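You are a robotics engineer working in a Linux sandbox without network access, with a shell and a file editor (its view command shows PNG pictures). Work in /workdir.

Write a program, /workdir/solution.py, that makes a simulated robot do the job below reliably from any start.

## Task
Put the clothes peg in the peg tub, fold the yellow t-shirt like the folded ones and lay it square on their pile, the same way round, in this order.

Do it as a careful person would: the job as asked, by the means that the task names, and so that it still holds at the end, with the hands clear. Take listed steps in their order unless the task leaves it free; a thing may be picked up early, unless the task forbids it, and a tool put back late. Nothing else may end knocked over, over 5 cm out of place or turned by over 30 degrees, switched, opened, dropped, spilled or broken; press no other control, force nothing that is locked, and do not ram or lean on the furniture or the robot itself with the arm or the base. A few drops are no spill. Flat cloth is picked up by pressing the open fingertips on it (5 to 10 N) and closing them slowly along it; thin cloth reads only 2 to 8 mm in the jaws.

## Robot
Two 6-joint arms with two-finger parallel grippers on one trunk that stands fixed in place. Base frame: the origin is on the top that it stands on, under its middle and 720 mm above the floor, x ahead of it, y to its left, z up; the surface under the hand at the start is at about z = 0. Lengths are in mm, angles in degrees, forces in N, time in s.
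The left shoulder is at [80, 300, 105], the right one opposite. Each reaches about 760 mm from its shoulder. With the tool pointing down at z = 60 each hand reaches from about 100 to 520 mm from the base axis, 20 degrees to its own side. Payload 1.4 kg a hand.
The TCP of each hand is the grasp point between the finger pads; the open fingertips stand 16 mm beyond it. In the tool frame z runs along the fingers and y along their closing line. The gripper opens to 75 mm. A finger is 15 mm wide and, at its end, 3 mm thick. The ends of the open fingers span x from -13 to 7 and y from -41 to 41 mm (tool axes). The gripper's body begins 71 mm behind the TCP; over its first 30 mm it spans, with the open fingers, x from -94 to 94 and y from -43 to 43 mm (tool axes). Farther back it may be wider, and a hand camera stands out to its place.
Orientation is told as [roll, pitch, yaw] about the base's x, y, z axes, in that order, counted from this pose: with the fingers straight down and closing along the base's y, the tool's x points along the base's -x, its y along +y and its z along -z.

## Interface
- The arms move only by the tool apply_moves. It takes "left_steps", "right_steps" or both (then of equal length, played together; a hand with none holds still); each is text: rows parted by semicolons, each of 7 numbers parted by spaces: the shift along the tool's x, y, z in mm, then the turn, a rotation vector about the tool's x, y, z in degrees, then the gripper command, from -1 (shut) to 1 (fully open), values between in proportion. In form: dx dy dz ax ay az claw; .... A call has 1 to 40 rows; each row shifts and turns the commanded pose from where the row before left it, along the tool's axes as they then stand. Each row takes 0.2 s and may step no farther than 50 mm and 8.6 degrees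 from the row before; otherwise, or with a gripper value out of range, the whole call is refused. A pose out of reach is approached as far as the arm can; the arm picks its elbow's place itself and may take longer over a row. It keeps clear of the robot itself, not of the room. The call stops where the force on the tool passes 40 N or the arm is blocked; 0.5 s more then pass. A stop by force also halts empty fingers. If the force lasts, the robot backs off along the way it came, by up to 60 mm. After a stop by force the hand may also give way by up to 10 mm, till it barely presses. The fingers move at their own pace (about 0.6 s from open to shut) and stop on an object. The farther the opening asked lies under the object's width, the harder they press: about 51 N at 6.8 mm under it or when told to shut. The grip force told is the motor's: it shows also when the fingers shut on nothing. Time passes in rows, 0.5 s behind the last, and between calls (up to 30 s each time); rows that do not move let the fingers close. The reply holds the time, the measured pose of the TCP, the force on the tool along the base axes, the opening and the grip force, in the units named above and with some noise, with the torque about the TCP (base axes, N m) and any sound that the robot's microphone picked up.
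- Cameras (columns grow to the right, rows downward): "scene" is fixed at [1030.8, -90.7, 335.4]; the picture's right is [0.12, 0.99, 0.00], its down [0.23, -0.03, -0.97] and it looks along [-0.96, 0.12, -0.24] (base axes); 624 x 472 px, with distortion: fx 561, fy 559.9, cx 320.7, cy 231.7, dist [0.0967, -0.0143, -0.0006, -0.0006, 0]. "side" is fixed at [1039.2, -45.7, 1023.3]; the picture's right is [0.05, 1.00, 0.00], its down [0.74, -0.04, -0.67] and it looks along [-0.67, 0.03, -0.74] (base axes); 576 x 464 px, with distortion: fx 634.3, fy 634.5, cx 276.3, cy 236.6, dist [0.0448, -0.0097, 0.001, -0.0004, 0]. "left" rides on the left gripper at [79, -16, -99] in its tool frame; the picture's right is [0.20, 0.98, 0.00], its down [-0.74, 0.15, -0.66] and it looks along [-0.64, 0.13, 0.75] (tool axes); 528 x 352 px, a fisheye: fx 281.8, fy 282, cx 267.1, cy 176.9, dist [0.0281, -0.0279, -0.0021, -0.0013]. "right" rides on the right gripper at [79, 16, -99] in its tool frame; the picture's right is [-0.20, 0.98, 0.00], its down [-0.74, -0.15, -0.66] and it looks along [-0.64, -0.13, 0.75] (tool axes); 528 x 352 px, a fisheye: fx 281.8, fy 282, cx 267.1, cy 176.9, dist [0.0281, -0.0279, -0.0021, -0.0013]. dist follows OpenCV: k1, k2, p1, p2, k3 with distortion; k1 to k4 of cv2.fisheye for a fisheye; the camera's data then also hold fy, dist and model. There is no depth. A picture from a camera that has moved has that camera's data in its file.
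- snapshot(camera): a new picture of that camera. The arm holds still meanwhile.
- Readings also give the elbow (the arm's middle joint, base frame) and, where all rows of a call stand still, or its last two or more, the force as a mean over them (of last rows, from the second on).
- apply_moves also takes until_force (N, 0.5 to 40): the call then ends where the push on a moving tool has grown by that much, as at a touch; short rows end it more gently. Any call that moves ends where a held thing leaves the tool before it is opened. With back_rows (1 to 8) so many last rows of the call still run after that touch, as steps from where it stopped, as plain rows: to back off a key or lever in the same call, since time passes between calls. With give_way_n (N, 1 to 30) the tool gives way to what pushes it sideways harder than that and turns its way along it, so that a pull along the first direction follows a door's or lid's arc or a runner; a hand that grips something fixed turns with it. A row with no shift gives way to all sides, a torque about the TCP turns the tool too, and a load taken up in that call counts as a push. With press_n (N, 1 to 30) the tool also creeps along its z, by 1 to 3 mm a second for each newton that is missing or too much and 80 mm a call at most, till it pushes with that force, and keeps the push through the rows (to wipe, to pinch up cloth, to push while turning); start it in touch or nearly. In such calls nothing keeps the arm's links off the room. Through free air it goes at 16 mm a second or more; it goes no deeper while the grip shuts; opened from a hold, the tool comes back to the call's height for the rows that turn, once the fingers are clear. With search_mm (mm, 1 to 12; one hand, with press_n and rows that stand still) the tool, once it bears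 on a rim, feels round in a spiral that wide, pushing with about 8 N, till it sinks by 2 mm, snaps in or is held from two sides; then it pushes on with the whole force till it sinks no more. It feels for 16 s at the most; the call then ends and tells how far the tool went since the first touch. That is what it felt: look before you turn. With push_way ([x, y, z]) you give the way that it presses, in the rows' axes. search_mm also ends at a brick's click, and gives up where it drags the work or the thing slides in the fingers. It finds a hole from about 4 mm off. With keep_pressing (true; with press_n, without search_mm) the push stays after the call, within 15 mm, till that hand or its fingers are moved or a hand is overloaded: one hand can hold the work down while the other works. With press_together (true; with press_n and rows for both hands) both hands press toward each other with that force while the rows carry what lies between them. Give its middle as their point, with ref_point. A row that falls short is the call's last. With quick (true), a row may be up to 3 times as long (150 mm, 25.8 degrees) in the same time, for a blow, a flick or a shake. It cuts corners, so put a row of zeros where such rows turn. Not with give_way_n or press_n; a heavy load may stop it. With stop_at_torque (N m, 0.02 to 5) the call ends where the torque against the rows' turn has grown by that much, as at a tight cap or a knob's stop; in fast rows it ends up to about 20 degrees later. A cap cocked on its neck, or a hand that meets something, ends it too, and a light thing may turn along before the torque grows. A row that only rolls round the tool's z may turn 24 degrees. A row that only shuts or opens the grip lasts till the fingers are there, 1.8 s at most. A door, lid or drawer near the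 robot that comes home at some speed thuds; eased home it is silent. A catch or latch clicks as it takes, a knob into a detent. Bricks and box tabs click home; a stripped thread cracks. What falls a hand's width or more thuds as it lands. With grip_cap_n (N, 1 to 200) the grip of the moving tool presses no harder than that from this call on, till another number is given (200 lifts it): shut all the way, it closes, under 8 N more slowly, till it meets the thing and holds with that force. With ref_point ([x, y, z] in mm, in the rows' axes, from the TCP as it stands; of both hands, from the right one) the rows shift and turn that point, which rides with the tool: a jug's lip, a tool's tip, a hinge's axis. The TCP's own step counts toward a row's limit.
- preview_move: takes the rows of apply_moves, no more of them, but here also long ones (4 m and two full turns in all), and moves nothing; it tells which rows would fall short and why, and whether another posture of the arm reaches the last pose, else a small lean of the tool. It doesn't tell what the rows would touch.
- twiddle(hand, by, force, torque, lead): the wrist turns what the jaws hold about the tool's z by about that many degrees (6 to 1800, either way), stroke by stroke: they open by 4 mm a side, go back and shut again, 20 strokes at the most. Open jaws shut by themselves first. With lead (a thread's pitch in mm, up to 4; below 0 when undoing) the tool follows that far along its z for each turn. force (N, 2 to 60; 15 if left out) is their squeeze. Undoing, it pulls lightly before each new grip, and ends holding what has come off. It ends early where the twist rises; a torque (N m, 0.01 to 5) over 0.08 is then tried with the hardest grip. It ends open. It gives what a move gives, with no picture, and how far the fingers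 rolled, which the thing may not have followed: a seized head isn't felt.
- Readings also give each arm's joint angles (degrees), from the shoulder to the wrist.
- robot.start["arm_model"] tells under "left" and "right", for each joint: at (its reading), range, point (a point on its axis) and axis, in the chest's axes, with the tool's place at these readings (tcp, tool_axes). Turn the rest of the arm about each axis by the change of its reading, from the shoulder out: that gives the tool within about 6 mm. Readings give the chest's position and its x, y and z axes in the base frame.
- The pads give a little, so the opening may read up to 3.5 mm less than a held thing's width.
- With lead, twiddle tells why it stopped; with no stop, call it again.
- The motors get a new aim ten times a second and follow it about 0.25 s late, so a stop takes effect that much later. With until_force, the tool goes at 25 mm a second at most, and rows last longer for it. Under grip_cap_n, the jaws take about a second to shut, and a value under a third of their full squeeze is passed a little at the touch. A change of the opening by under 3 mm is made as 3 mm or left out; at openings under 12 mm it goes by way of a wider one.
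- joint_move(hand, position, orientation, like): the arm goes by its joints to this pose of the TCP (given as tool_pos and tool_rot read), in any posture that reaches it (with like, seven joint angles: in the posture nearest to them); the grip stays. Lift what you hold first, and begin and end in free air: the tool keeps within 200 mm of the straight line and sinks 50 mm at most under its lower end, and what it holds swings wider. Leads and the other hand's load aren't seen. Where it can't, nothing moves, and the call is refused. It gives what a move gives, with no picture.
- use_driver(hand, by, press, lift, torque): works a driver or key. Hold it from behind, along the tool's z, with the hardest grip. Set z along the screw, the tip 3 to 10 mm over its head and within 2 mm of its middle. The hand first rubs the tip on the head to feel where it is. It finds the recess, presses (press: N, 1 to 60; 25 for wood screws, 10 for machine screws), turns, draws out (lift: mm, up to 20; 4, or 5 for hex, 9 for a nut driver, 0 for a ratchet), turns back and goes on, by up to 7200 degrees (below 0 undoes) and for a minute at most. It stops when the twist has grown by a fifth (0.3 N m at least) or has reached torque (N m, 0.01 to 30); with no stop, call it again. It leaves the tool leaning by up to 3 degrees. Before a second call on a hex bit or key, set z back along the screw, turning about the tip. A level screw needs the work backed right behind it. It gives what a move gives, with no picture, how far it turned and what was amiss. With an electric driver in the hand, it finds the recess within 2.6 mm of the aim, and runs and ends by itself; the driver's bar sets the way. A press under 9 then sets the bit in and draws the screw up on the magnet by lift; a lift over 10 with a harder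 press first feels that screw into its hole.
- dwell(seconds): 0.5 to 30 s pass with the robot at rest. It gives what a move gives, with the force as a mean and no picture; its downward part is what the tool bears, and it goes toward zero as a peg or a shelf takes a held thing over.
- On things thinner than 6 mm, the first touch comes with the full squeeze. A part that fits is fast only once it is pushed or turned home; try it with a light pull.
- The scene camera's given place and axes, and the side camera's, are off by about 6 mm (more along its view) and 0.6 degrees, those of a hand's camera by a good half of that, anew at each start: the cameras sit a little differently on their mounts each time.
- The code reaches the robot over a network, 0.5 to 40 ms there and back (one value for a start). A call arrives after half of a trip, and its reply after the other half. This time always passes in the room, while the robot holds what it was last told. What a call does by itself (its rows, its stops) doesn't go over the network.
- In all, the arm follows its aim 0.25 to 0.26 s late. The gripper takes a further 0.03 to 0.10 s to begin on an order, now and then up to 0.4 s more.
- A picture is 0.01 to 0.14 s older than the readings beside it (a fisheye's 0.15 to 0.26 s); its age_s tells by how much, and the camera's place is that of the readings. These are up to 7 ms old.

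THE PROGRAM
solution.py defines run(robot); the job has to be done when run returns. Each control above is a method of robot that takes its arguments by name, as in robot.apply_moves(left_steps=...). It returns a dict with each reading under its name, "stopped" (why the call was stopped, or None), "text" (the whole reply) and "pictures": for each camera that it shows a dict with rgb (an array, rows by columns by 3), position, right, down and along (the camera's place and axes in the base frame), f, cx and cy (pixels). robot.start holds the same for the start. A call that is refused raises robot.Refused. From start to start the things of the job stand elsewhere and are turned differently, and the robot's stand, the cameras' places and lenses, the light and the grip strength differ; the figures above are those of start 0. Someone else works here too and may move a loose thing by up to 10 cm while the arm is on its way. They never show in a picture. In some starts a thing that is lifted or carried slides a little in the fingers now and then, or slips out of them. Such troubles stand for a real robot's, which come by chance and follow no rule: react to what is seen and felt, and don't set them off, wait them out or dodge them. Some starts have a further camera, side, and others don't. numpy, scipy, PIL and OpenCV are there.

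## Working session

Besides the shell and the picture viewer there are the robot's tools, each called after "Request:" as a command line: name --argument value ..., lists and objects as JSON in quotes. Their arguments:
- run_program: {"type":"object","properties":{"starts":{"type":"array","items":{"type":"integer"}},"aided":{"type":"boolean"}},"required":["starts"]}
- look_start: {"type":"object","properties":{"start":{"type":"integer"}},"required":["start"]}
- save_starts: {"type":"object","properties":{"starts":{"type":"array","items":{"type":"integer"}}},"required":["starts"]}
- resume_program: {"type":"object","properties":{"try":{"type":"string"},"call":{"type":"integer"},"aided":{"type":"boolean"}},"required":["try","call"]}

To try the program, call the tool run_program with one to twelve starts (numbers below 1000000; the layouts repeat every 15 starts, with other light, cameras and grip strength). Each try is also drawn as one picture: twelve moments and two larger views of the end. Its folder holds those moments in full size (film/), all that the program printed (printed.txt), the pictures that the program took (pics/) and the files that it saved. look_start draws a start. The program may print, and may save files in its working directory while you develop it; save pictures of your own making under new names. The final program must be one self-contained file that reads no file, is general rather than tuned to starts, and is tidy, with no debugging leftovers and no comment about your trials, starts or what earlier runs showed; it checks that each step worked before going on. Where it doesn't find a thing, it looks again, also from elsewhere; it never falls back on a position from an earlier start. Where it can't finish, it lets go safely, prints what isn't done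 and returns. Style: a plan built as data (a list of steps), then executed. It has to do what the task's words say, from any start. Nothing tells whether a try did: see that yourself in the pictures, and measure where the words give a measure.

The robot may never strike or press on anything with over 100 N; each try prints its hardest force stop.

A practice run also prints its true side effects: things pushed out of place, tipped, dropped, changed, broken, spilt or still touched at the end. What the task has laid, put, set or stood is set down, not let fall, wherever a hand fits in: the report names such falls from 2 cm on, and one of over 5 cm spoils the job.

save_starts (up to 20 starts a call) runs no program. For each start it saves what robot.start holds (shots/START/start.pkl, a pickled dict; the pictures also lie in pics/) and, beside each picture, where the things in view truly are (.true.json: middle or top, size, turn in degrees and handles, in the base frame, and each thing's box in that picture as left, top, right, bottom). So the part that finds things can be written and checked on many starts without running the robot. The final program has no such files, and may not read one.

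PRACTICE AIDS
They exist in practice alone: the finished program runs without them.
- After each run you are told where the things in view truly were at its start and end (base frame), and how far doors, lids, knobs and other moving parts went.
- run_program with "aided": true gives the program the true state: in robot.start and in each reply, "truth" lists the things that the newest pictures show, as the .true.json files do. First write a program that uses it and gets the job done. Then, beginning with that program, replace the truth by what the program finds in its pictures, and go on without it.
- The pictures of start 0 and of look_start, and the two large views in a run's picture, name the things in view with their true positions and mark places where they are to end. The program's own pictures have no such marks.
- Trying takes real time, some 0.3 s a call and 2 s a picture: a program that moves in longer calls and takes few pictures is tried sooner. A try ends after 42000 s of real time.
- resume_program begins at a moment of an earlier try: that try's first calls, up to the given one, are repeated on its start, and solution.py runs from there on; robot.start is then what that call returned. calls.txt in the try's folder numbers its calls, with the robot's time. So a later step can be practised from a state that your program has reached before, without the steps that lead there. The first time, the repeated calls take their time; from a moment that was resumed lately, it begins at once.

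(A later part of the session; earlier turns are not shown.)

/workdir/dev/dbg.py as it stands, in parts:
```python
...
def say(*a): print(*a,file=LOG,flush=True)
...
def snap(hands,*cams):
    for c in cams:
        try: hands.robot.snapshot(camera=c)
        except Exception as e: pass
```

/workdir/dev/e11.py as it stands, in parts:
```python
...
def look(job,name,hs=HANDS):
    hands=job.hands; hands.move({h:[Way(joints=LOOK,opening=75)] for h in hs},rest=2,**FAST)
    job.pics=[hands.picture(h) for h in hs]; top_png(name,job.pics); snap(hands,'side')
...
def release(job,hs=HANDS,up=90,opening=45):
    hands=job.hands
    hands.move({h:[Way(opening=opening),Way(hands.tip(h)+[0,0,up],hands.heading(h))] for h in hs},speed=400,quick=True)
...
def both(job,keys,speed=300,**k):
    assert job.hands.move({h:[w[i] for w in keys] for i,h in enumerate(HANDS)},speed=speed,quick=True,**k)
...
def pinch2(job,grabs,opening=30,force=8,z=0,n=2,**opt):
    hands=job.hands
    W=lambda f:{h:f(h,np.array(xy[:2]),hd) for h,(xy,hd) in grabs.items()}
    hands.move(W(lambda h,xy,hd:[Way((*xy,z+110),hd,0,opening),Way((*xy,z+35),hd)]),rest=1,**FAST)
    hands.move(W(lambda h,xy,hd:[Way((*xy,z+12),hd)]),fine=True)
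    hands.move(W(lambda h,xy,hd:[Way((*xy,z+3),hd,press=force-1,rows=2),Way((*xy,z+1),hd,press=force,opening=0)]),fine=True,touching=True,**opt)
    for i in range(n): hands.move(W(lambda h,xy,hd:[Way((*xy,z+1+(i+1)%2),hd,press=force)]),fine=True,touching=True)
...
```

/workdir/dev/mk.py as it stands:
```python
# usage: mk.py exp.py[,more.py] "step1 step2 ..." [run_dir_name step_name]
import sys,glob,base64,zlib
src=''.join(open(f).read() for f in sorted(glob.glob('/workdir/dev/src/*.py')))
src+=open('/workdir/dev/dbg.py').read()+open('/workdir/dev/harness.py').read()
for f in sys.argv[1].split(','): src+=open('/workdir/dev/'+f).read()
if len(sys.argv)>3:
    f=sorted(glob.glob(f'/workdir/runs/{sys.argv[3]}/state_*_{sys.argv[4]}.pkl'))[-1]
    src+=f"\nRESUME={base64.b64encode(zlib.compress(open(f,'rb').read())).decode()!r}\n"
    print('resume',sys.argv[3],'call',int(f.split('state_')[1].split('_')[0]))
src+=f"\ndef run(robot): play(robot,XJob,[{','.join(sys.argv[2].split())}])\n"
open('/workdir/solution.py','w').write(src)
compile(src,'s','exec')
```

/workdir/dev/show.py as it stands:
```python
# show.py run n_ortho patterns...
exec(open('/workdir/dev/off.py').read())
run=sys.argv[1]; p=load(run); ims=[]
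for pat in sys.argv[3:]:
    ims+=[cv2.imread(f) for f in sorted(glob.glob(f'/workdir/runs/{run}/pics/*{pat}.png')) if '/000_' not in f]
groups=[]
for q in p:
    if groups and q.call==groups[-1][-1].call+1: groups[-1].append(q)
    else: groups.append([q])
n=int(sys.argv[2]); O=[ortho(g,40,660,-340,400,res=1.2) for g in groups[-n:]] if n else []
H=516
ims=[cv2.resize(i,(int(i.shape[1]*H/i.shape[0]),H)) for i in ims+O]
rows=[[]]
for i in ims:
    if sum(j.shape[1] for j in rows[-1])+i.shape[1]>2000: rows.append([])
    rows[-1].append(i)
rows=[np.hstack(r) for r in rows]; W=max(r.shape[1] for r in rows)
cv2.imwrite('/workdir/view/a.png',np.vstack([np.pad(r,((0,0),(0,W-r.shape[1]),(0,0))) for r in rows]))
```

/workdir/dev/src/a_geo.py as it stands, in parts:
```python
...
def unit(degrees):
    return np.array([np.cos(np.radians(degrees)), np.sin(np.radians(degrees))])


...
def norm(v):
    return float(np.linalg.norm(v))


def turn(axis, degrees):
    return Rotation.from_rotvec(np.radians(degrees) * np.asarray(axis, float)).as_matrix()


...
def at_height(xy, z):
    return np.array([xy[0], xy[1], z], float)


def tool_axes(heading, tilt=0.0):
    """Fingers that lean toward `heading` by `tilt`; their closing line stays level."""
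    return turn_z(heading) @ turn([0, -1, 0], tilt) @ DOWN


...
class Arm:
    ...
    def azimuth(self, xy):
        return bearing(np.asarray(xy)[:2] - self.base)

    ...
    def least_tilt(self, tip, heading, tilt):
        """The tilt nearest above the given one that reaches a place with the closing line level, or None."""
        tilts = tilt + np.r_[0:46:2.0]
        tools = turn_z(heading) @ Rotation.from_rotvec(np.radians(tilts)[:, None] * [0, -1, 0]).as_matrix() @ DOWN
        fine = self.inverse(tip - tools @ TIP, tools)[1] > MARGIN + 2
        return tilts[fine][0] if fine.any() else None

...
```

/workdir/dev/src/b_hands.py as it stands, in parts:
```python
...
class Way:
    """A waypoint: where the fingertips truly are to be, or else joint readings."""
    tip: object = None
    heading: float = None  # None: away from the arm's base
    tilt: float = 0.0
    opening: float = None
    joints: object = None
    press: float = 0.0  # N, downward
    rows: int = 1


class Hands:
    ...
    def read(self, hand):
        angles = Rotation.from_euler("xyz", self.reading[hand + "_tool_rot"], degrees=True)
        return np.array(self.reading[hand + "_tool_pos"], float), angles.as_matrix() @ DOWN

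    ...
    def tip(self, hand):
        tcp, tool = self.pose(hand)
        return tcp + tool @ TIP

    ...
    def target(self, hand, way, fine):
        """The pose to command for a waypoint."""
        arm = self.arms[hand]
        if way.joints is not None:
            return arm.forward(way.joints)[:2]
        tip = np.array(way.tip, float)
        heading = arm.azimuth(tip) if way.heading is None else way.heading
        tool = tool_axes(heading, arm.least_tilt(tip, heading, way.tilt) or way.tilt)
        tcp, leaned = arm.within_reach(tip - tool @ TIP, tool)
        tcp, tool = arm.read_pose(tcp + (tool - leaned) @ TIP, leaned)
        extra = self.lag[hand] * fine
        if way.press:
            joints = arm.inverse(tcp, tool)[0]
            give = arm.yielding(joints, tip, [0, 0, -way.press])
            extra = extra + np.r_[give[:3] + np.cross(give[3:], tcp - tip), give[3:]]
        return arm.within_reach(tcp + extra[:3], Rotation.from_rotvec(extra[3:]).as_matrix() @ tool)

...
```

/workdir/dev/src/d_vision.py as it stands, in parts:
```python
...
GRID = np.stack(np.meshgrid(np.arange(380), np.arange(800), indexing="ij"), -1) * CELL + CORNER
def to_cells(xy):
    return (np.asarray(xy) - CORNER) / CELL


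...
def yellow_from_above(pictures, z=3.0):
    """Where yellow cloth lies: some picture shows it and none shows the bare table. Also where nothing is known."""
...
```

View /workdir/view/a.png

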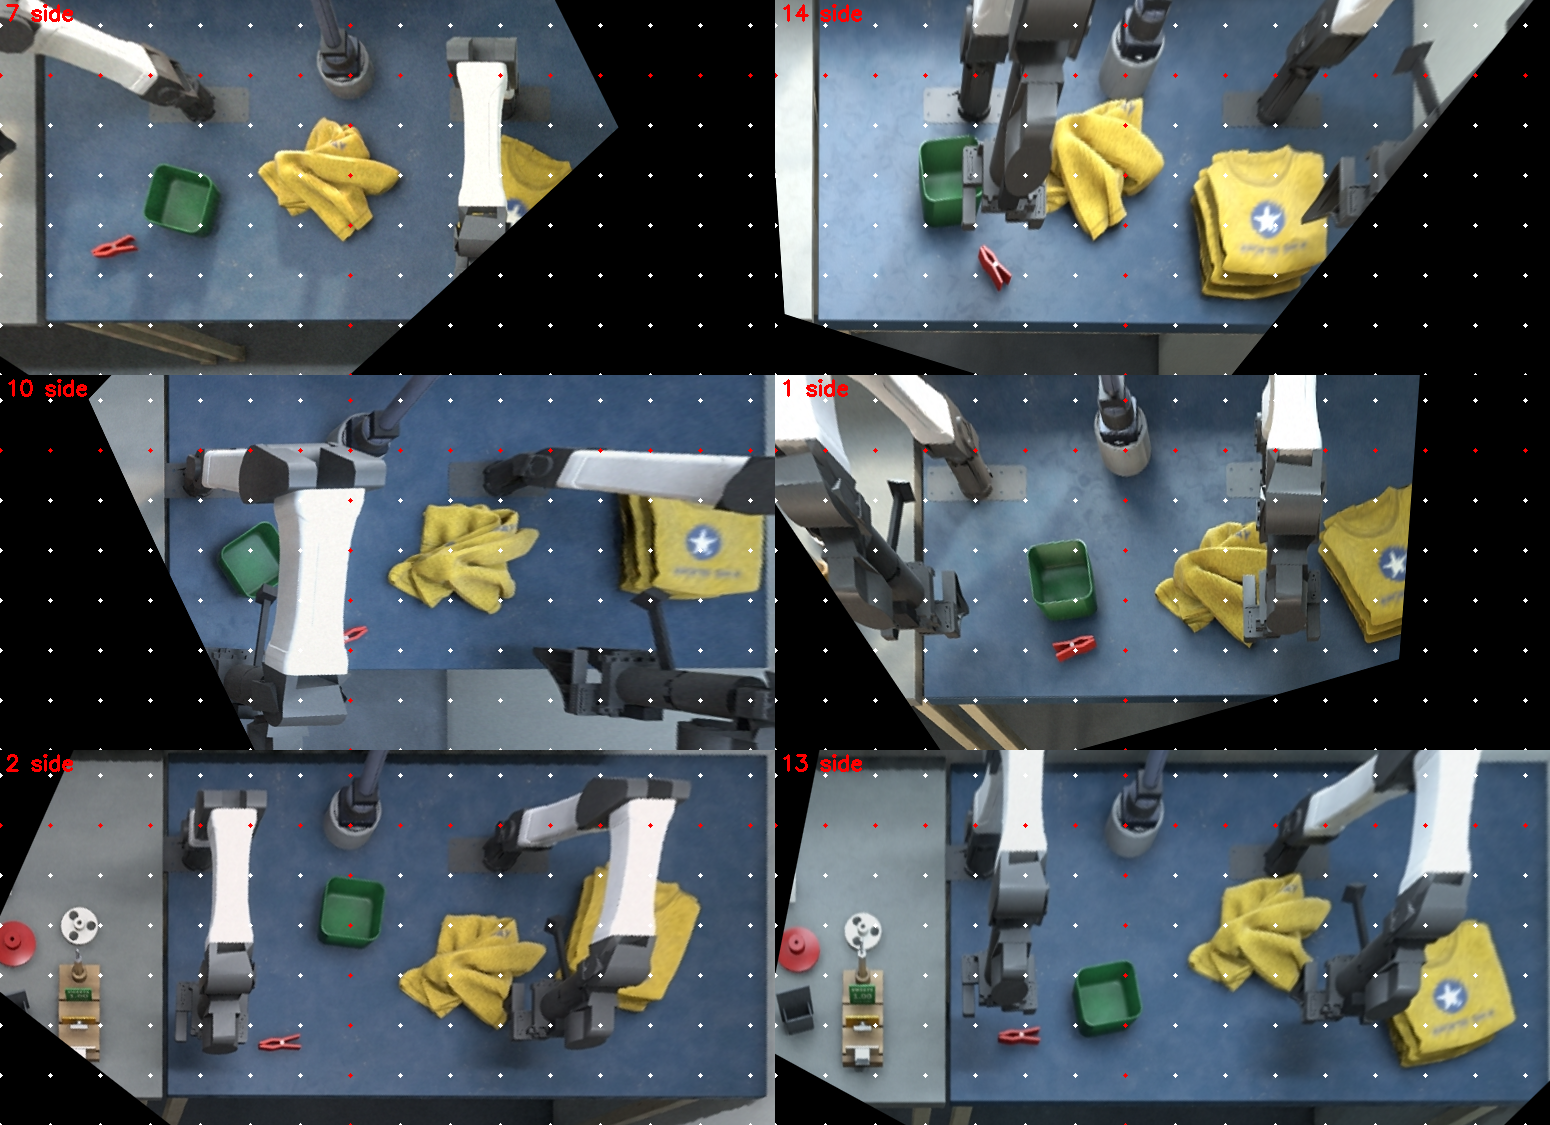

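```bash
cd /workdir; cat > dev/e12.py <<'E'
def tilt_lay(job):
    hands=job.hands; x=255; yl=245; yr=-225
    P=lambda d,zl,zr,e=0:(Way((x+d,yl-e,zl),None,np.interp(zl,[60,270],[0,40])),Way((x+d,yr,zr),None,np.interp(zr,[60,450],[0,64])))
    both(job,[P(0,280,455)],rest=4,speed=150); snap(hands,'scene')
    both(job,[P(10,245,420),P(70,180,355),P(160,90,265),P(230,25,195,10)],speed=200); snap(hands,'side')
    both(job,[(Way(opening=45),Way((520,yr+20,130),None,20)),(Way((x+230,yl,120),None,10),Way((525,yr+30,100),None,20))],speed=200)
    release(job,['right']); look(job,'laid')
E
python3 dev/mk.py e11.py,e12.py "tilt_lay" 017_start12 diag12
```

```text
resume 017_start12 call 73
```

Request:
resume_program --try "017_start12" --call 73 --aided true

```text
start 12: the program ran to its end; ended at 106 s after 11 calls; force stops 0; side effects: none; picture: runs/024_start12/film.png
truly, at the start (base frame, mm): clothes peg middle [420.0, -144.0, 9.0], turned -140.0 degrees; tub top [239.0, -137.0, 4.0], turned 77.0 degrees; yellow t-shirt middle [257.0, 174.0, 26.0], its own corners (two of the hem, then the upper outer ends) [[303.0, 212.0, 6.0], [292.0, 160.0, 2.0], [238.0, 203.0, 1.0], [302.0, 35.0, 7.0]], the middle of its top edge [230.0, 126.0, 2.0], 20% lying open; peg tub middle [239.0, -137.0, 25.0], turned 77.0 degrees; price sign middle [363.0, -535.0, 48.0], turned 90.0 degrees; coin plate middle [415.0, -535.0, 38.0], turned 90.0 degrees; parts block middle [383.0, -535.0, 24.0], turned 90.0 degrees; centre rod middle [310.0, -535.0, 70.0], turned 90.0 degrees; chute plate middle [475.0, -535.0, 35.0], turned 90.0 degrees; dosing wheel middle [213.0, -535.0, 21.0], turned 90.0 degrees; folded yellow t-shirt middle [204.0, 546.0, 31.0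], turned 112.0 degrees; folded yellow t-shirt middle [208.0, 552.0, 52.0], turned 111.0 degrees; folded yellow t-shirt middle [207.0, 551.0, 10.0], turned 109.0 degrees; coin box middle [392.0, -661.0, 51.0], turned 105.0 degrees; domed lid middle [248.0, -665.0, 24.0], turned 90.0 degrees
truly, at the end (base frame, mm): clothes peg middle [264.0, -296.0, 13.0], turned -105.0 degrees; tub top [263.0, -304.0, 4.0], turned 75.0 degrees; yellow t-shirt middle [422.0, -58.0, 12.0], its own corners (two of the hem, then the upper outer ends) [[426.0, -168.0, 2.0], [487.0, -248.0, 2.0], [235.0, -159.0, 1.0], [493.0, 145.0, 1.0]], the middle of its top edge [325.0, 87.0, 2.0], 52% lying open; peg tub middle [263.0, -304.0, 25.0], turned 75.0 degrees; centre rod middle [310.0, -535.0, 70.0], turned 90.0 degrees; price sign middle [363.0, -535.0, 48.0], turned 90.0 degrees
truly, parts that move: window handle turns from 0 (shut) to 90 (open) degrees: 0 at the start, 0 to 0 on the way, 0 at the end
```

```bash
cd /workdir; cat runs/024_start12/log.txt | cut -c1-300 | tail -12; python3 dev/show.py 024_start12 1 side scene
```

```text
== tilt_lay
[74 391s 96+2.6] both  |l [260,244,281]e[5,-1,1] h-15 t41 lv-0.7 F[1,-1,1] op3.3/57 |r [255,-221,448]e[0,4,-7] h22 t67 lv0.4 F[1,0,-2] op2.1/57 T [[282,-157,247],[257,-222,371],[206,-164,67],[263,236,274]] [204,79,139]
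[76 416s 99+2.7] both  |l [487,239,23]e[2,4,-2] h-8 t2 lv-1.3 F[-12,-1,-2] op3.3/57 |r [486,-226,193]e[1,-1,-2] h10 t23 lv1.3 F[-8,1,-7] op2.1/57 T [[439,-158,5],[454,-238,125],[236,-159,1],[488,222,23]] [322,92,3]
[79 460s 102+3.8] both  |l [484,270,113]e[-1,25,-7] h-7 t9 lv-0.3 F[-10,0,-5] op45.3/0 |r [528,-200,103]e[3,-5,3] h12 t20 lv-0.5 F[5,1,3] op2.1/57 T [[426,-168,2],[496,-245,43],[235,-159,1],[493,145,1]] [325,87,2]
[80 467s 104+1.4] release  |r [528,-200,190]e[1,0,-3] h12 t25 lv-0.8 F[10,1,3] op44.7/0 T [[426,-168,2],[487,-248,2],[235,-159,1],[493,145,1]] [325,87,2]
[81 468s 106+1.9] look  |l [330,212,330] h97 t59 lv-32.5 F[0,1,0] op75.0/0 |r [341,-186,333] h-94 t64 lv38.3 F[-3,2,-6] op74.7/0 T [[426,-168,2],[487,-248,2],[235,-159,1],[493,145,1]] [325,87,2]
```

View /workdir/view/a.png

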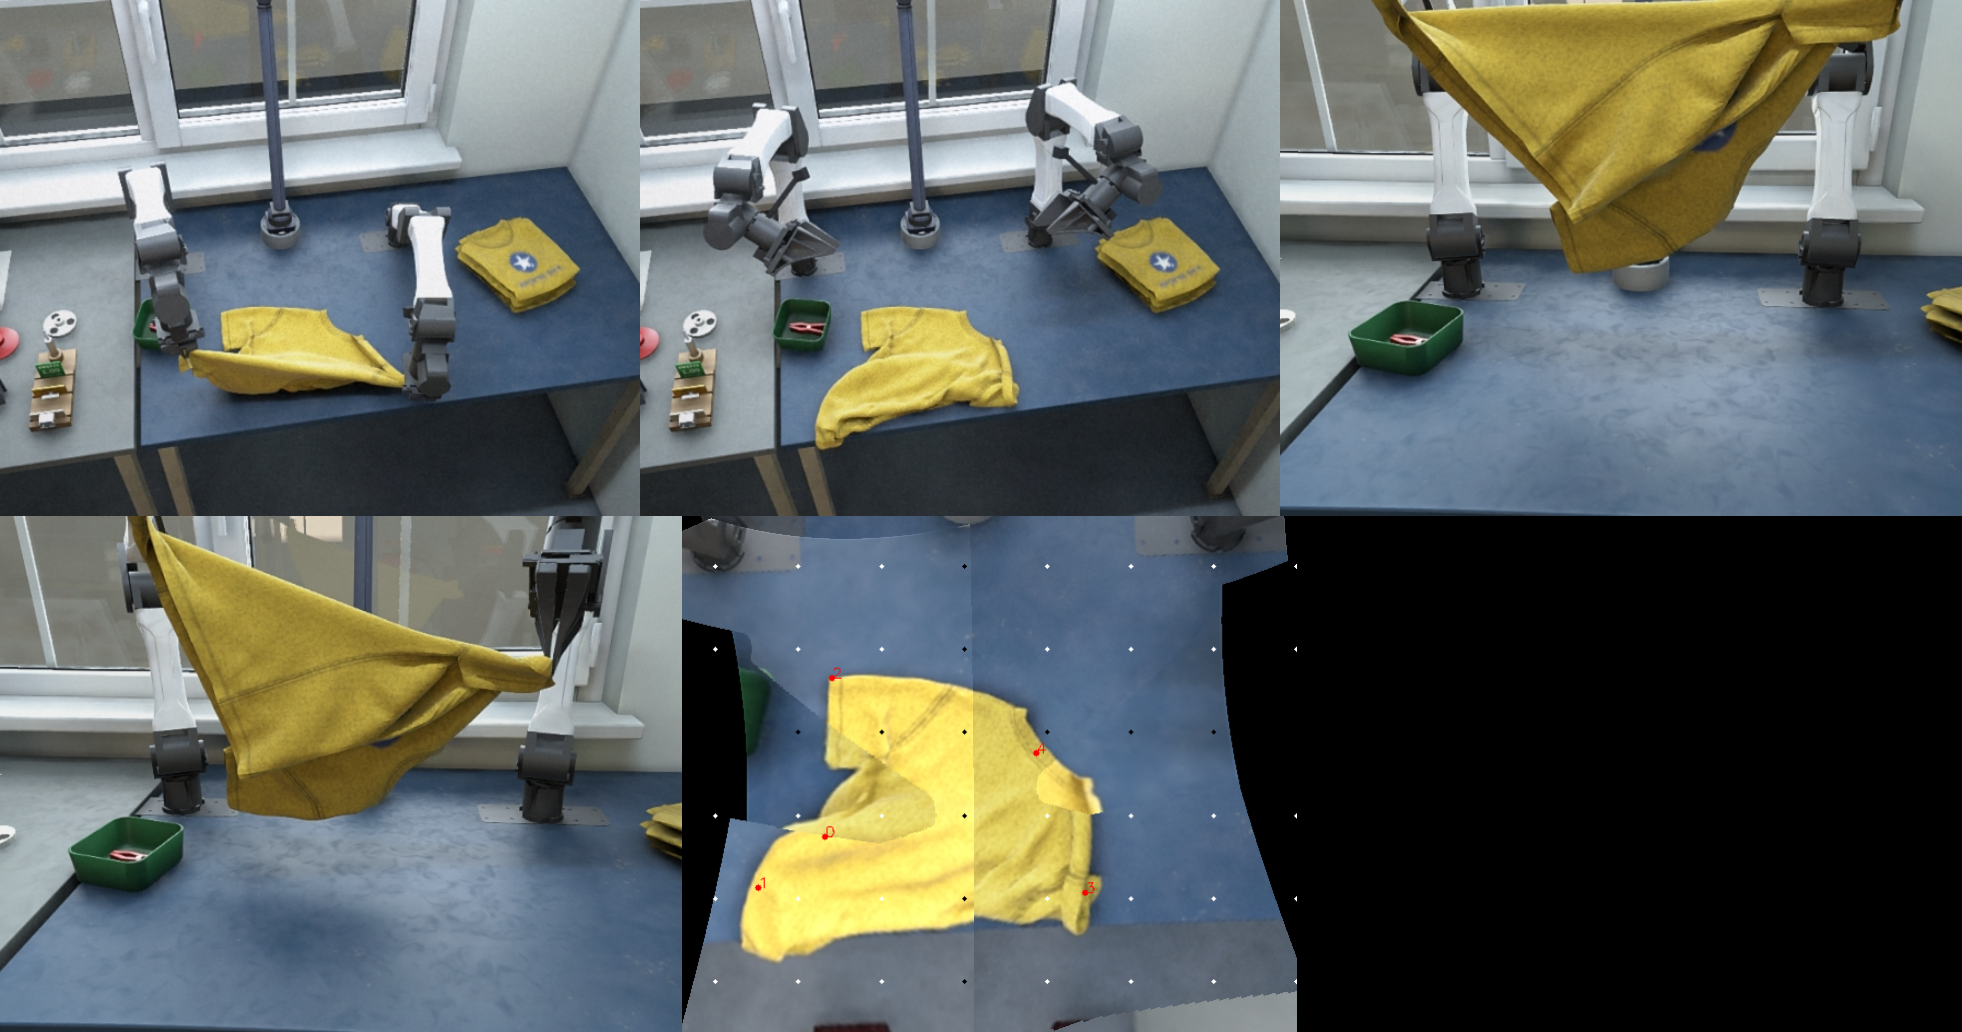

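```bash
cd /workdir; python3 - <<'E'
import re
p='/workdir/dev/src/b_hands.py'; s=open(p).read()
s=s.replace("""    rows: int = 1
""","""    rows: int = 1
    out: float = 0.0  # a further lean, away from the arm's base
""")
s=s.replace("""        tool = tool_axes(heading, arm.least_tilt(tip, heading, way.tilt) or way.tilt)
""","""        if way.out:
            tool = turn(at_height(unit(arm.azimuth(tip) - 90), 0), way.out) @ tool_axes(heading, way.tilt)
        else:
            tool = tool_axes(heading, arm.least_tilt(tip, heading, way.tilt) or way.tilt)
""")
open(p,'w').write(s)
p='/workdir/dev/dbg.py'; s=open(p).read()
open(p,'w').write(s)
E
cat >> dev/e12.py <<'E'
def spair(x,z,s,y=0,out=None):
    o=np.interp(z,[40,220,400,480],[.1,28,62,80]) if out is None else out
    return (Way((x,y+s,z),-90,out=o),Way((x,y-s,z),90,out=o))
def shoulders(job):
    hands=job.hands
    pinch2(job,{'left':((452,148),-132),'right':((256,-8),75)},n=0,z=1)
    both(job,[(Way((440,165,110),-120,out=10),Way((280,-30,110),80,out=5)),spair(400,300,135,30),spair(480,480,135)],speed=300)
    s=140
    for _ in range(5):
        both(job,[spair(480,480,s)],touching=True,speed=150)
        got=norm(hands.tip('left')-hands.tip('right'))/2; say('half span',s,got)
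        if s-got>7: break
        s+=10
    job.s=got-2; snap(hands,'side','scene')
def lay_x(job):
    hands=job.hands; s=job.s
    both(job,[spair(555,470,s)],rest=4,speed=150)
    both(job,[spair(555,420,s),spair(490,340,s),spair(350,205,s),spair(200,65,s),spair(135,16,s)],speed=200); snap(hands,'side')
    release(job,opening=30); look(job,'laid')
E
python3 dev/mk.py e11.py,e12.py "shoulders lay_x" 024_start12 tilt_lay
```

```text
resume 024_start12 call 84
```

Request:
resume_program --try "024_start12" --call 84 --aided true

```text
start 12: the program ran to its end; ended at 126 s after 17 calls; force stops 0; side effects: none; picture: runs/025_start12/film.png
truly, at the start (base frame, mm): clothes peg middle [420.0, -144.0, 9.0], turned -140.0 degrees; tub top [239.0, -137.0, 4.0], turned 77.0 degrees; yellow t-shirt middle [257.0, 174.0, 26.0], its own corners (two of the hem, then the upper outer ends) [[303.0, 212.0, 6.0], [292.0, 160.0, 2.0], [238.0, 203.0, 1.0], [302.0, 35.0, 7.0]], the middle of its top edge [230.0, 126.0, 2.0], 20% lying open; peg tub middle [239.0, -137.0, 25.0], turned 77.0 degrees; price sign middle [363.0, -535.0, 48.0], turned 90.0 degrees; coin plate middle [415.0, -535.0, 38.0], turned 90.0 degrees; parts block middle [383.0, -535.0, 24.0], turned 90.0 degrees; centre rod middle [310.0, -535.0, 70.0], turned 90.0 degrees; chute plate middle [475.0, -535.0, 35.0], turned 90.0 degrees; dosing wheel middle [213.0, -535.0, 21.0], turned 90.0 degrees; folded yellow t-shirt middle [204.0, 546.0, 31.0], turned 112.0 degrees; folded yellow t-shirt middle [208.0, 552.0, 52.0], turned 111.0 degrees; folded yellow t-shirt middle [207.0, 551.0, 10.0], turned 109.0 degrees; coin box middle [392.0, -661.0, 51.0], turned 105.0 degrees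; domed lid middle [248.0, -665.0, 24.0], turned 90.0 degrees
truly, at the end (base frame, mm): clothes peg middle [264.0, -296.0, 13.0], turned -105.0 degrees; tub top [263.0, -304.0, 4.0], turned 75.0 degrees; yellow t-shirt middle [322.0, -31.0, 4.0], its own corners (two of the hem, then the upper outer ends) [[556.0, 90.0, -27.0], [548.0, -204.0, -22.0], [211.0, -198.0, 1.0], [255.0, 203.0, 1.0]], the middle of its top edge [114.0, -23.0, 2.0], 85% lying open; peg tub middle [263.0, -304.0, 25.0], turned 75.0 degrees; centre rod middle [310.0, -535.0, 70.0], turned 90.0 degrees
truly, parts that move: window handle turns from 0 (shut) to 90 (open) degrees: 0 at the start, 0 to 0 on the way, 0 at the end
```

```bash
cd /workdir; cat runs/025_start12/log.txt | cut -c1-300 | tail -22; python3 dev/show.py 025_start12 1 side scene
```

```text
== shoulders
[85 75s 109+2.7] pinch2  |l [455,154,39]e[3,6,3] h-132 t0 lv0.3 F[5,-1,0] op30.6/0 |r [255,-11,38]e[-1,-3,2] h75 t0 lv-0.4 F[2,2,1] op29.7/0 T [[426,-168,2],[487,-248,2],[235,-159,1],[493,145,1]] [325,87,2]
[86 79s 110+0.8] pinch2  |l [453,148,16]e[1,0,3] h-132 t0 lv0.3 F[6,-1,1] op30.6/0 |r [257,-9,13]e[1,-1,0] h75 t0 lv-0.2 F[0,1,2] op29.7/0 T [[426,-168,2],[487,-248,2],[235,-159,1],[493,145,1]] [325,87,2]
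[87 92s 111+1.2] pinch2  |l [456,145,0]e[4,-3,-2] h-132 t1 lv0.7 F[1,-1,8] op0.9/57 |r [259,-9,2]e[3,-1,0] h75 t1 lv-0.7 F[4,6,9] op3.6/21 T [[426,-168,2],[487,-248,2],[229,-155,1],[488,153,1]] [323,87,4]
[88 120s 114+2.7] both  |l [481,137,474]e[1,2,-6] h-48 t79 lv66.3 F[2,-4,6] op0.6/57 |r [478,-132,470]e[-2,3,-10] h47 t79 lv-66.3 F[1,2,5] op3.3/20 T [[522,91,41],[464,-176,43],[462,-143,345],[519,60,372]] [442,-30,446]
[89 127s 114+0.8] both  |l [481,141,477]e[1,1,-3] h-47 t79 lv66.6 F[2,-4,5] op0.6/58 |r [479,-138,473]e[-1,2,-7] h47 t79 lv-66.7 F[-2,-1,-4] op3.3/21 T [[479,93,43],[526,-172,47],[463,-147,349],[519,67,372]] [444,-31,462]
half span 140 139.35240713052718
[90 135s 115+0.9] both  |l [482,148,473]e[2,-2,-7] h-48 t79 lv67.4 F[-5,-1,-8] op0.6/57 |r [481,-145,471]e[1,5,-9] h48 t79 lv-67.7 F[-2,0,-5] op3.3/20 T [[489,88,41],[529,-178,45],[465,-155,347],[523,76,368]] [452,-31,485]
half span 150 146.4655721705826
[91 140s 116+0.8] both  |l [482,153,476]e[2,-7,-4] h-48 t79 lv68.5 F[1,-2,2] op0.6/56 |r [481,-152,473]e[1,8,-7] h49 t79 lv-68.6 F[1,3,1] op3.3/20 T [[493,89,46],[511,-175,46],[460,-160,348],[532,87,371]] [454,-31,491]
half span 160 152.64967520271915
== lay_x
[94 156s 118+1.9] both  |l [556,148,471]e[1,-2,1] h-52 t78 lv69.1 F[-4,0,-3] op0.6/57 |r [553,-147,469]e[-2,4,-1] h53 t78 lv-69.2 F[-3,0,-3] op3.3/20 T [[546,86,40],[569,-179,41],[530,-161,346],[594,75,365]] [526,-33,484]
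[95 192s 122+4.4] both  |l [142,148,16]e[7,-2,0] h-89 t2 lv1.0 F[3,0,3] op0.6/57 |r [143,-146,14]e[8,5,-2] h90 t2 lv-1.4 F[1,-1,4] op3.0/19 T [[555,90,-28],[552,-204,-20],[209,-197,1],[259,204,1]] [116,-19,18]
[97 200s 124+1.3] release  |l [143,151,102]e[1,2,-4] h-89 t1 lv0.2 F[-1,2,-4] op29.7/0 |r [144,-147,101]e[1,-1,-3] h90 t1 lv-0.4 F[-2,-2,-4] op30.0/0 T [[556,90,-27],[548,-204,-22],[211,-198,1],[255,203,1]] [114,-23,2]
[98 204s 126+2.6] look  |l [341,206,326] h98 t59 lv-32.4 F[0,2,0] op74.7/0 |r [340,-182,346] h-94 t64 lv40.6 F[-1,1,-2] op74.7/0 T [[556,90,-27],[548,-204,-22],[211,-198,1],[255,203,1]] [114,-23,2]
```

View /workdir/view/a.png

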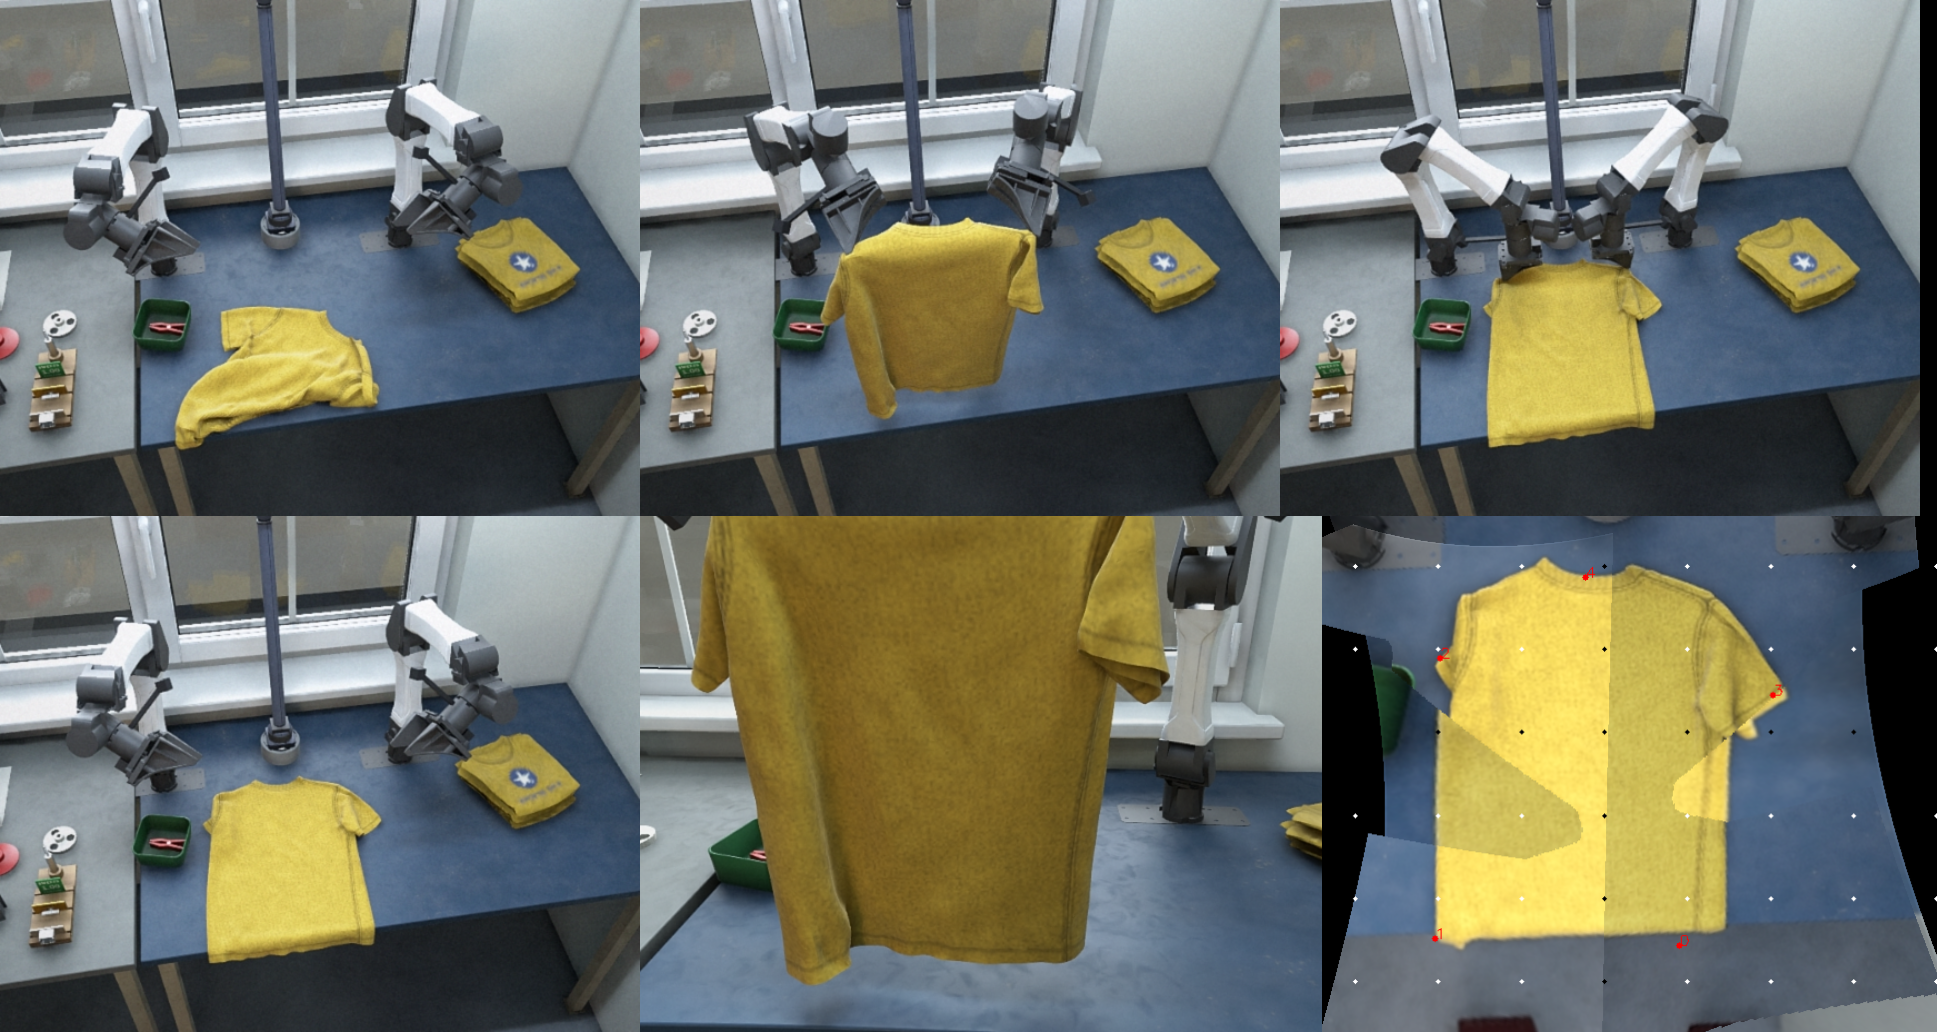

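```bash
cd /workdir; cat >> dev/e12.py <<'E'
def bpair(x,z,s,hd,y=0):
    o=np.interp(z,[40,220,400,480],[.1,28,62,80])
    return (Way((x,y+s,z),-hd,out=o),Way((x,y-s,z),hd,out=o))
def lay_b(job):
    hands=job.hands; s=job.s; y=22
    both(job,[bpair(555,480,s,115,y)],rest=4,speed=150); snap(hands,'side')
    both(job,[bpair(555,440,s,115,y),bpair(490,370,s,125,y),bpair(350,235,s,135,y),bpair(200,95,s,135,y)],speed=200); snap(hands,'side')
    both(job,[bpair(130,35,s,130,y),bpair(100,16,s,125,y)],speed=200)
    release(job,opening=30); look(job,'laid')
def mask(job):
    y,u=yellow_from_above(job.pics); lab,n=ndimage.label(y); k=lab[tuple(np.int32(to_cells((250,0))))]
    return lab==k
def half_x(job):
    hands=job.hands; m=mask(job); P=GRID[m]
    xn=np.percentile(P[:,0],.3); row=P[abs(P[:,0]-490)<10]; yl,yr=row[:,1].max(),row[:,1].min(); say('neck',xn,'edges',yl,yr,'far',P[:,0].max())
    xg=505; g=xn+485-xg; xf=xn+18+g; job.xn=xn; job.y0=(yl+yr)/2
    pinch2(job,{'left':((xg,yl-10),-15),'right':((xg,yr+10),15)},n=0)
    L=(xg-xf)/2
    W=lambda x,z,t,hd:(Way((x,yl-16,z),-hd,t),Way((x,yr+16,z),hd,t))
    both(job,[W(xg-35,70,5,15),W(xg-L*.7,L*.75,25,15),W(xg-L*1.2,L*.72,30,15),W(xf+45,70,25,10),W(xf,22,20,10)],speed=200); snap(hands,'side')
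    release(job,opening=30); look(job,'half')
E
python3 dev/mk.py e11.py,e12.py "lay_b half_x" 025_start12 shoulders
```

```text
resume 025_start12 call 93
```

Request:
resume_program --try "025_start12" --call 93 --aided true

```text
start 12: the program ran to its end; ended at 139 s after 20 calls; force stops 0; side effects: none; picture: runs/026_start12/film.png
truly, at the start (base frame, mm): clothes peg middle [420.0, -144.0, 9.0], turned -140.0 degrees; tub top [239.0, -137.0, 4.0], turned 77.0 degrees; yellow t-shirt middle [257.0, 174.0, 26.0], its own corners (two of the hem, then the upper outer ends) [[303.0, 212.0, 6.0], [292.0, 160.0, 2.0], [238.0, 203.0, 1.0], [302.0, 35.0, 7.0]], the middle of its top edge [230.0, 126.0, 2.0], 20% lying open; peg tub middle [239.0, -137.0, 25.0], turned 77.0 degrees; price sign middle [363.0, -535.0, 48.0], turned 90.0 degrees; coin plate middle [415.0, -535.0, 38.0], turned 90.0 degrees; parts block middle [383.0, -535.0, 24.0], turned 90.0 degrees; centre rod middle [310.0, -535.0, 70.0], turned 90.0 degrees; chute plate middle [475.0, -535.0, 35.0], turned 90.0 degrees; dosing wheel middle [213.0, -535.0, 21.0], turned 90.0 degrees; folded yellow t-shirt middle [204.0, 546.0, 31.0], turned 112.0 degrees; folded yellow t-shirt middle [208.0, 552.0, 52.0], turned 111.0 degrees; folded yellow t-shirt middle [207.0, 551.0, 10.0], turned 109.0 degrees; coin box middle [392.0, -661.0, 51.0], turned 105.0 degrees; domed lid middle [248.0, -665.0, 24.0], turned 90.0 degrees
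truly, at the end (base frame, mm): clothes peg middle [264.0, -296.0, 13.0], turned -105.0 degrees; tub top [263.0, -304.0, 4.0], turned 75.0 degrees; yellow t-shirt middle [192.0, -4.0, 9.0], its own corners (two of the hem, then the upper outer ends) [[171.0, 135.0, 27.0], [162.0, -159.0, 28.0], [175.0, -158.0, 1.0], [219.0, 117.0, 11.0]], the middle of its top edge [66.0, 3.0, 2.0], 44% lying open; peg tub middle [263.0, -304.0, 25.0], turned 75.0 degrees; centre rod middle [310.0, -535.0, 70.0], turned 90.0 degrees; price sign middle [363.0, -535.0, 48.0], turned 90.0 degrees
```

```bash
cd /workdir; cat runs/026_start12/log.txt | cut -c1-300 | tail -22; python3 dev/show.py 026_start12 2 side
```

```text
== lay_b
[94 73s 118+1.9] both  |l [556,170,478]e[1,-3,-2] h-151 t80 lv75.4 F[-1,1,-3] op0.6/57 |r [554,-124,476]e[-1,4,-4] h139 t79 lv-77.8 F[-2,0,-2] op3.3/21 T [[547,105,49],[568,-165,55],[523,-145,363],[595,97,375]] [522,-10,476]
[96 94s 122+3.6] both  |l [204,170,94]e[4,-3,-1] h-135 t10 lv10.1 F[4,-2,3] op0.6/57 |r [206,-123,92]e[6,6,-3] h135 t11 lv-10.5 F[2,1,2] op3.0/19 T [[563,123,-60],[548,-164,-69],[245,-162,1],[301,112,26]] [173,3,97]
[98 105s 123+1.4] both  |l [104,169,14]e[4,-4,-2] h-125 t1 lv1.1 F[2,0,3] op0.6/57 |r [105,-124,16]e[5,4,0] h125 t2 lv-1.6 F[2,3,2] op3.0/19 T [[536,118,5],[530,-178,2],[183,-159,1],[226,116,14]] [73,5,15]
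[99 111s 124+1.3] release  |l [106,171,99]e[2,3,-5] h-125 t1 lv-0.2 F[-2,1,-4] op29.7/0 |r [107,-127,100]e[2,-3,-6] h125 t1 lv0.1 F[-2,-1,-4] op30.0/0 T [[536,119,5],[530,-177,2],[183,-159,1],[226,114,14]] [73,0,2]
[100 113s 127+2.8] look  |l [338,202,327] h98 t59 lv-32.3 F[-1,-1,-1] op74.7/0 |r [339,-181,340] h-94 t64 lv40.1 F[0,0,-1] op74.7/0 T [[536,119,5],[530,-177,2],[183,-159,1],[226,114,14]] [73,0,2]
== half_x
neck 66.0 edges 170.0 -178.0 far 540.0
[104 116s 129+2.4] pinch2  |l [508,157,35]e[3,-3,0] h-15 t5 lv0.4 F[-14,4,-3] op29.7/0 |r [510,-172,36]e[5,-4,1] h15 t4 lv-0.2 F[14,3,2] op30.0/0 T [[536,119,5],[530,-177,2],[183,-159,1],[226,114,14]] [73,0,2]
[105 117s 130+0.8] pinch2  |l [502,162,12]e[-3,2,0] h-15 t1 lv0.1 F[15,-6,2] op29.7/0 |r [505,-170,15]e[0,-2,3] h15 t2 lv-0.3 F[-10,-4,-2] op30.0/0 T [[536,119,5],[530,-177,2],[183,-159,1],[226,114,14]] [73,0,2]
[106 124s 132+1.6] pinch2  |l [501,160,0]e[-4,0,-1] h-15 t1 lv-1.1 F[2,-2,6] op2.1/57 |r [503,-164,0]e[-2,4,-1] h15 t2 lv0.1 F[1,1,8] op2.1/58 T [[537,125,4],[527,-177,4],[183,-159,1],[229,114,14]] [74,1,2]
[107 148s 136+3.9] both  |l [130,155,25]e[0,1,3] h-10 t20 lv0.1 F[4,3,2] op2.1/57 |r [134,-161,25]e[4,1,3] h10 t21 lv0.1 F[2,-1,2] op2.1/57 T [[168,135,36],[160,-159,30],[175,-158,1],[218,117,12]] [66,3,2]
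[109 157s 137+1.5] release  |l [131,157,113]e[2,2,-2] h-10 t0 lv0.1 F[0,0,0] op30.0/0 |r [135,-161,112]e[1,0,-3] h10 t1 lv-0.6 F[-2,-1,-6] op30.0/0 T [[171,135,27],[162,-159,28],[175,-158,1],[219,117,11]] [66,3,2]
[110 158s 139+1.9] look  |l [339,204,328] h98 t59 lv-32.5 F[1,0,0] op74.7/0 |r [343,-183,342] h-94 t64 lv40.2 F[-1,1,-2] op75.0/0 T [[171,135,27],[162,-159,28],[175,-158,1],[219,117,11]] [66,3,2]
```

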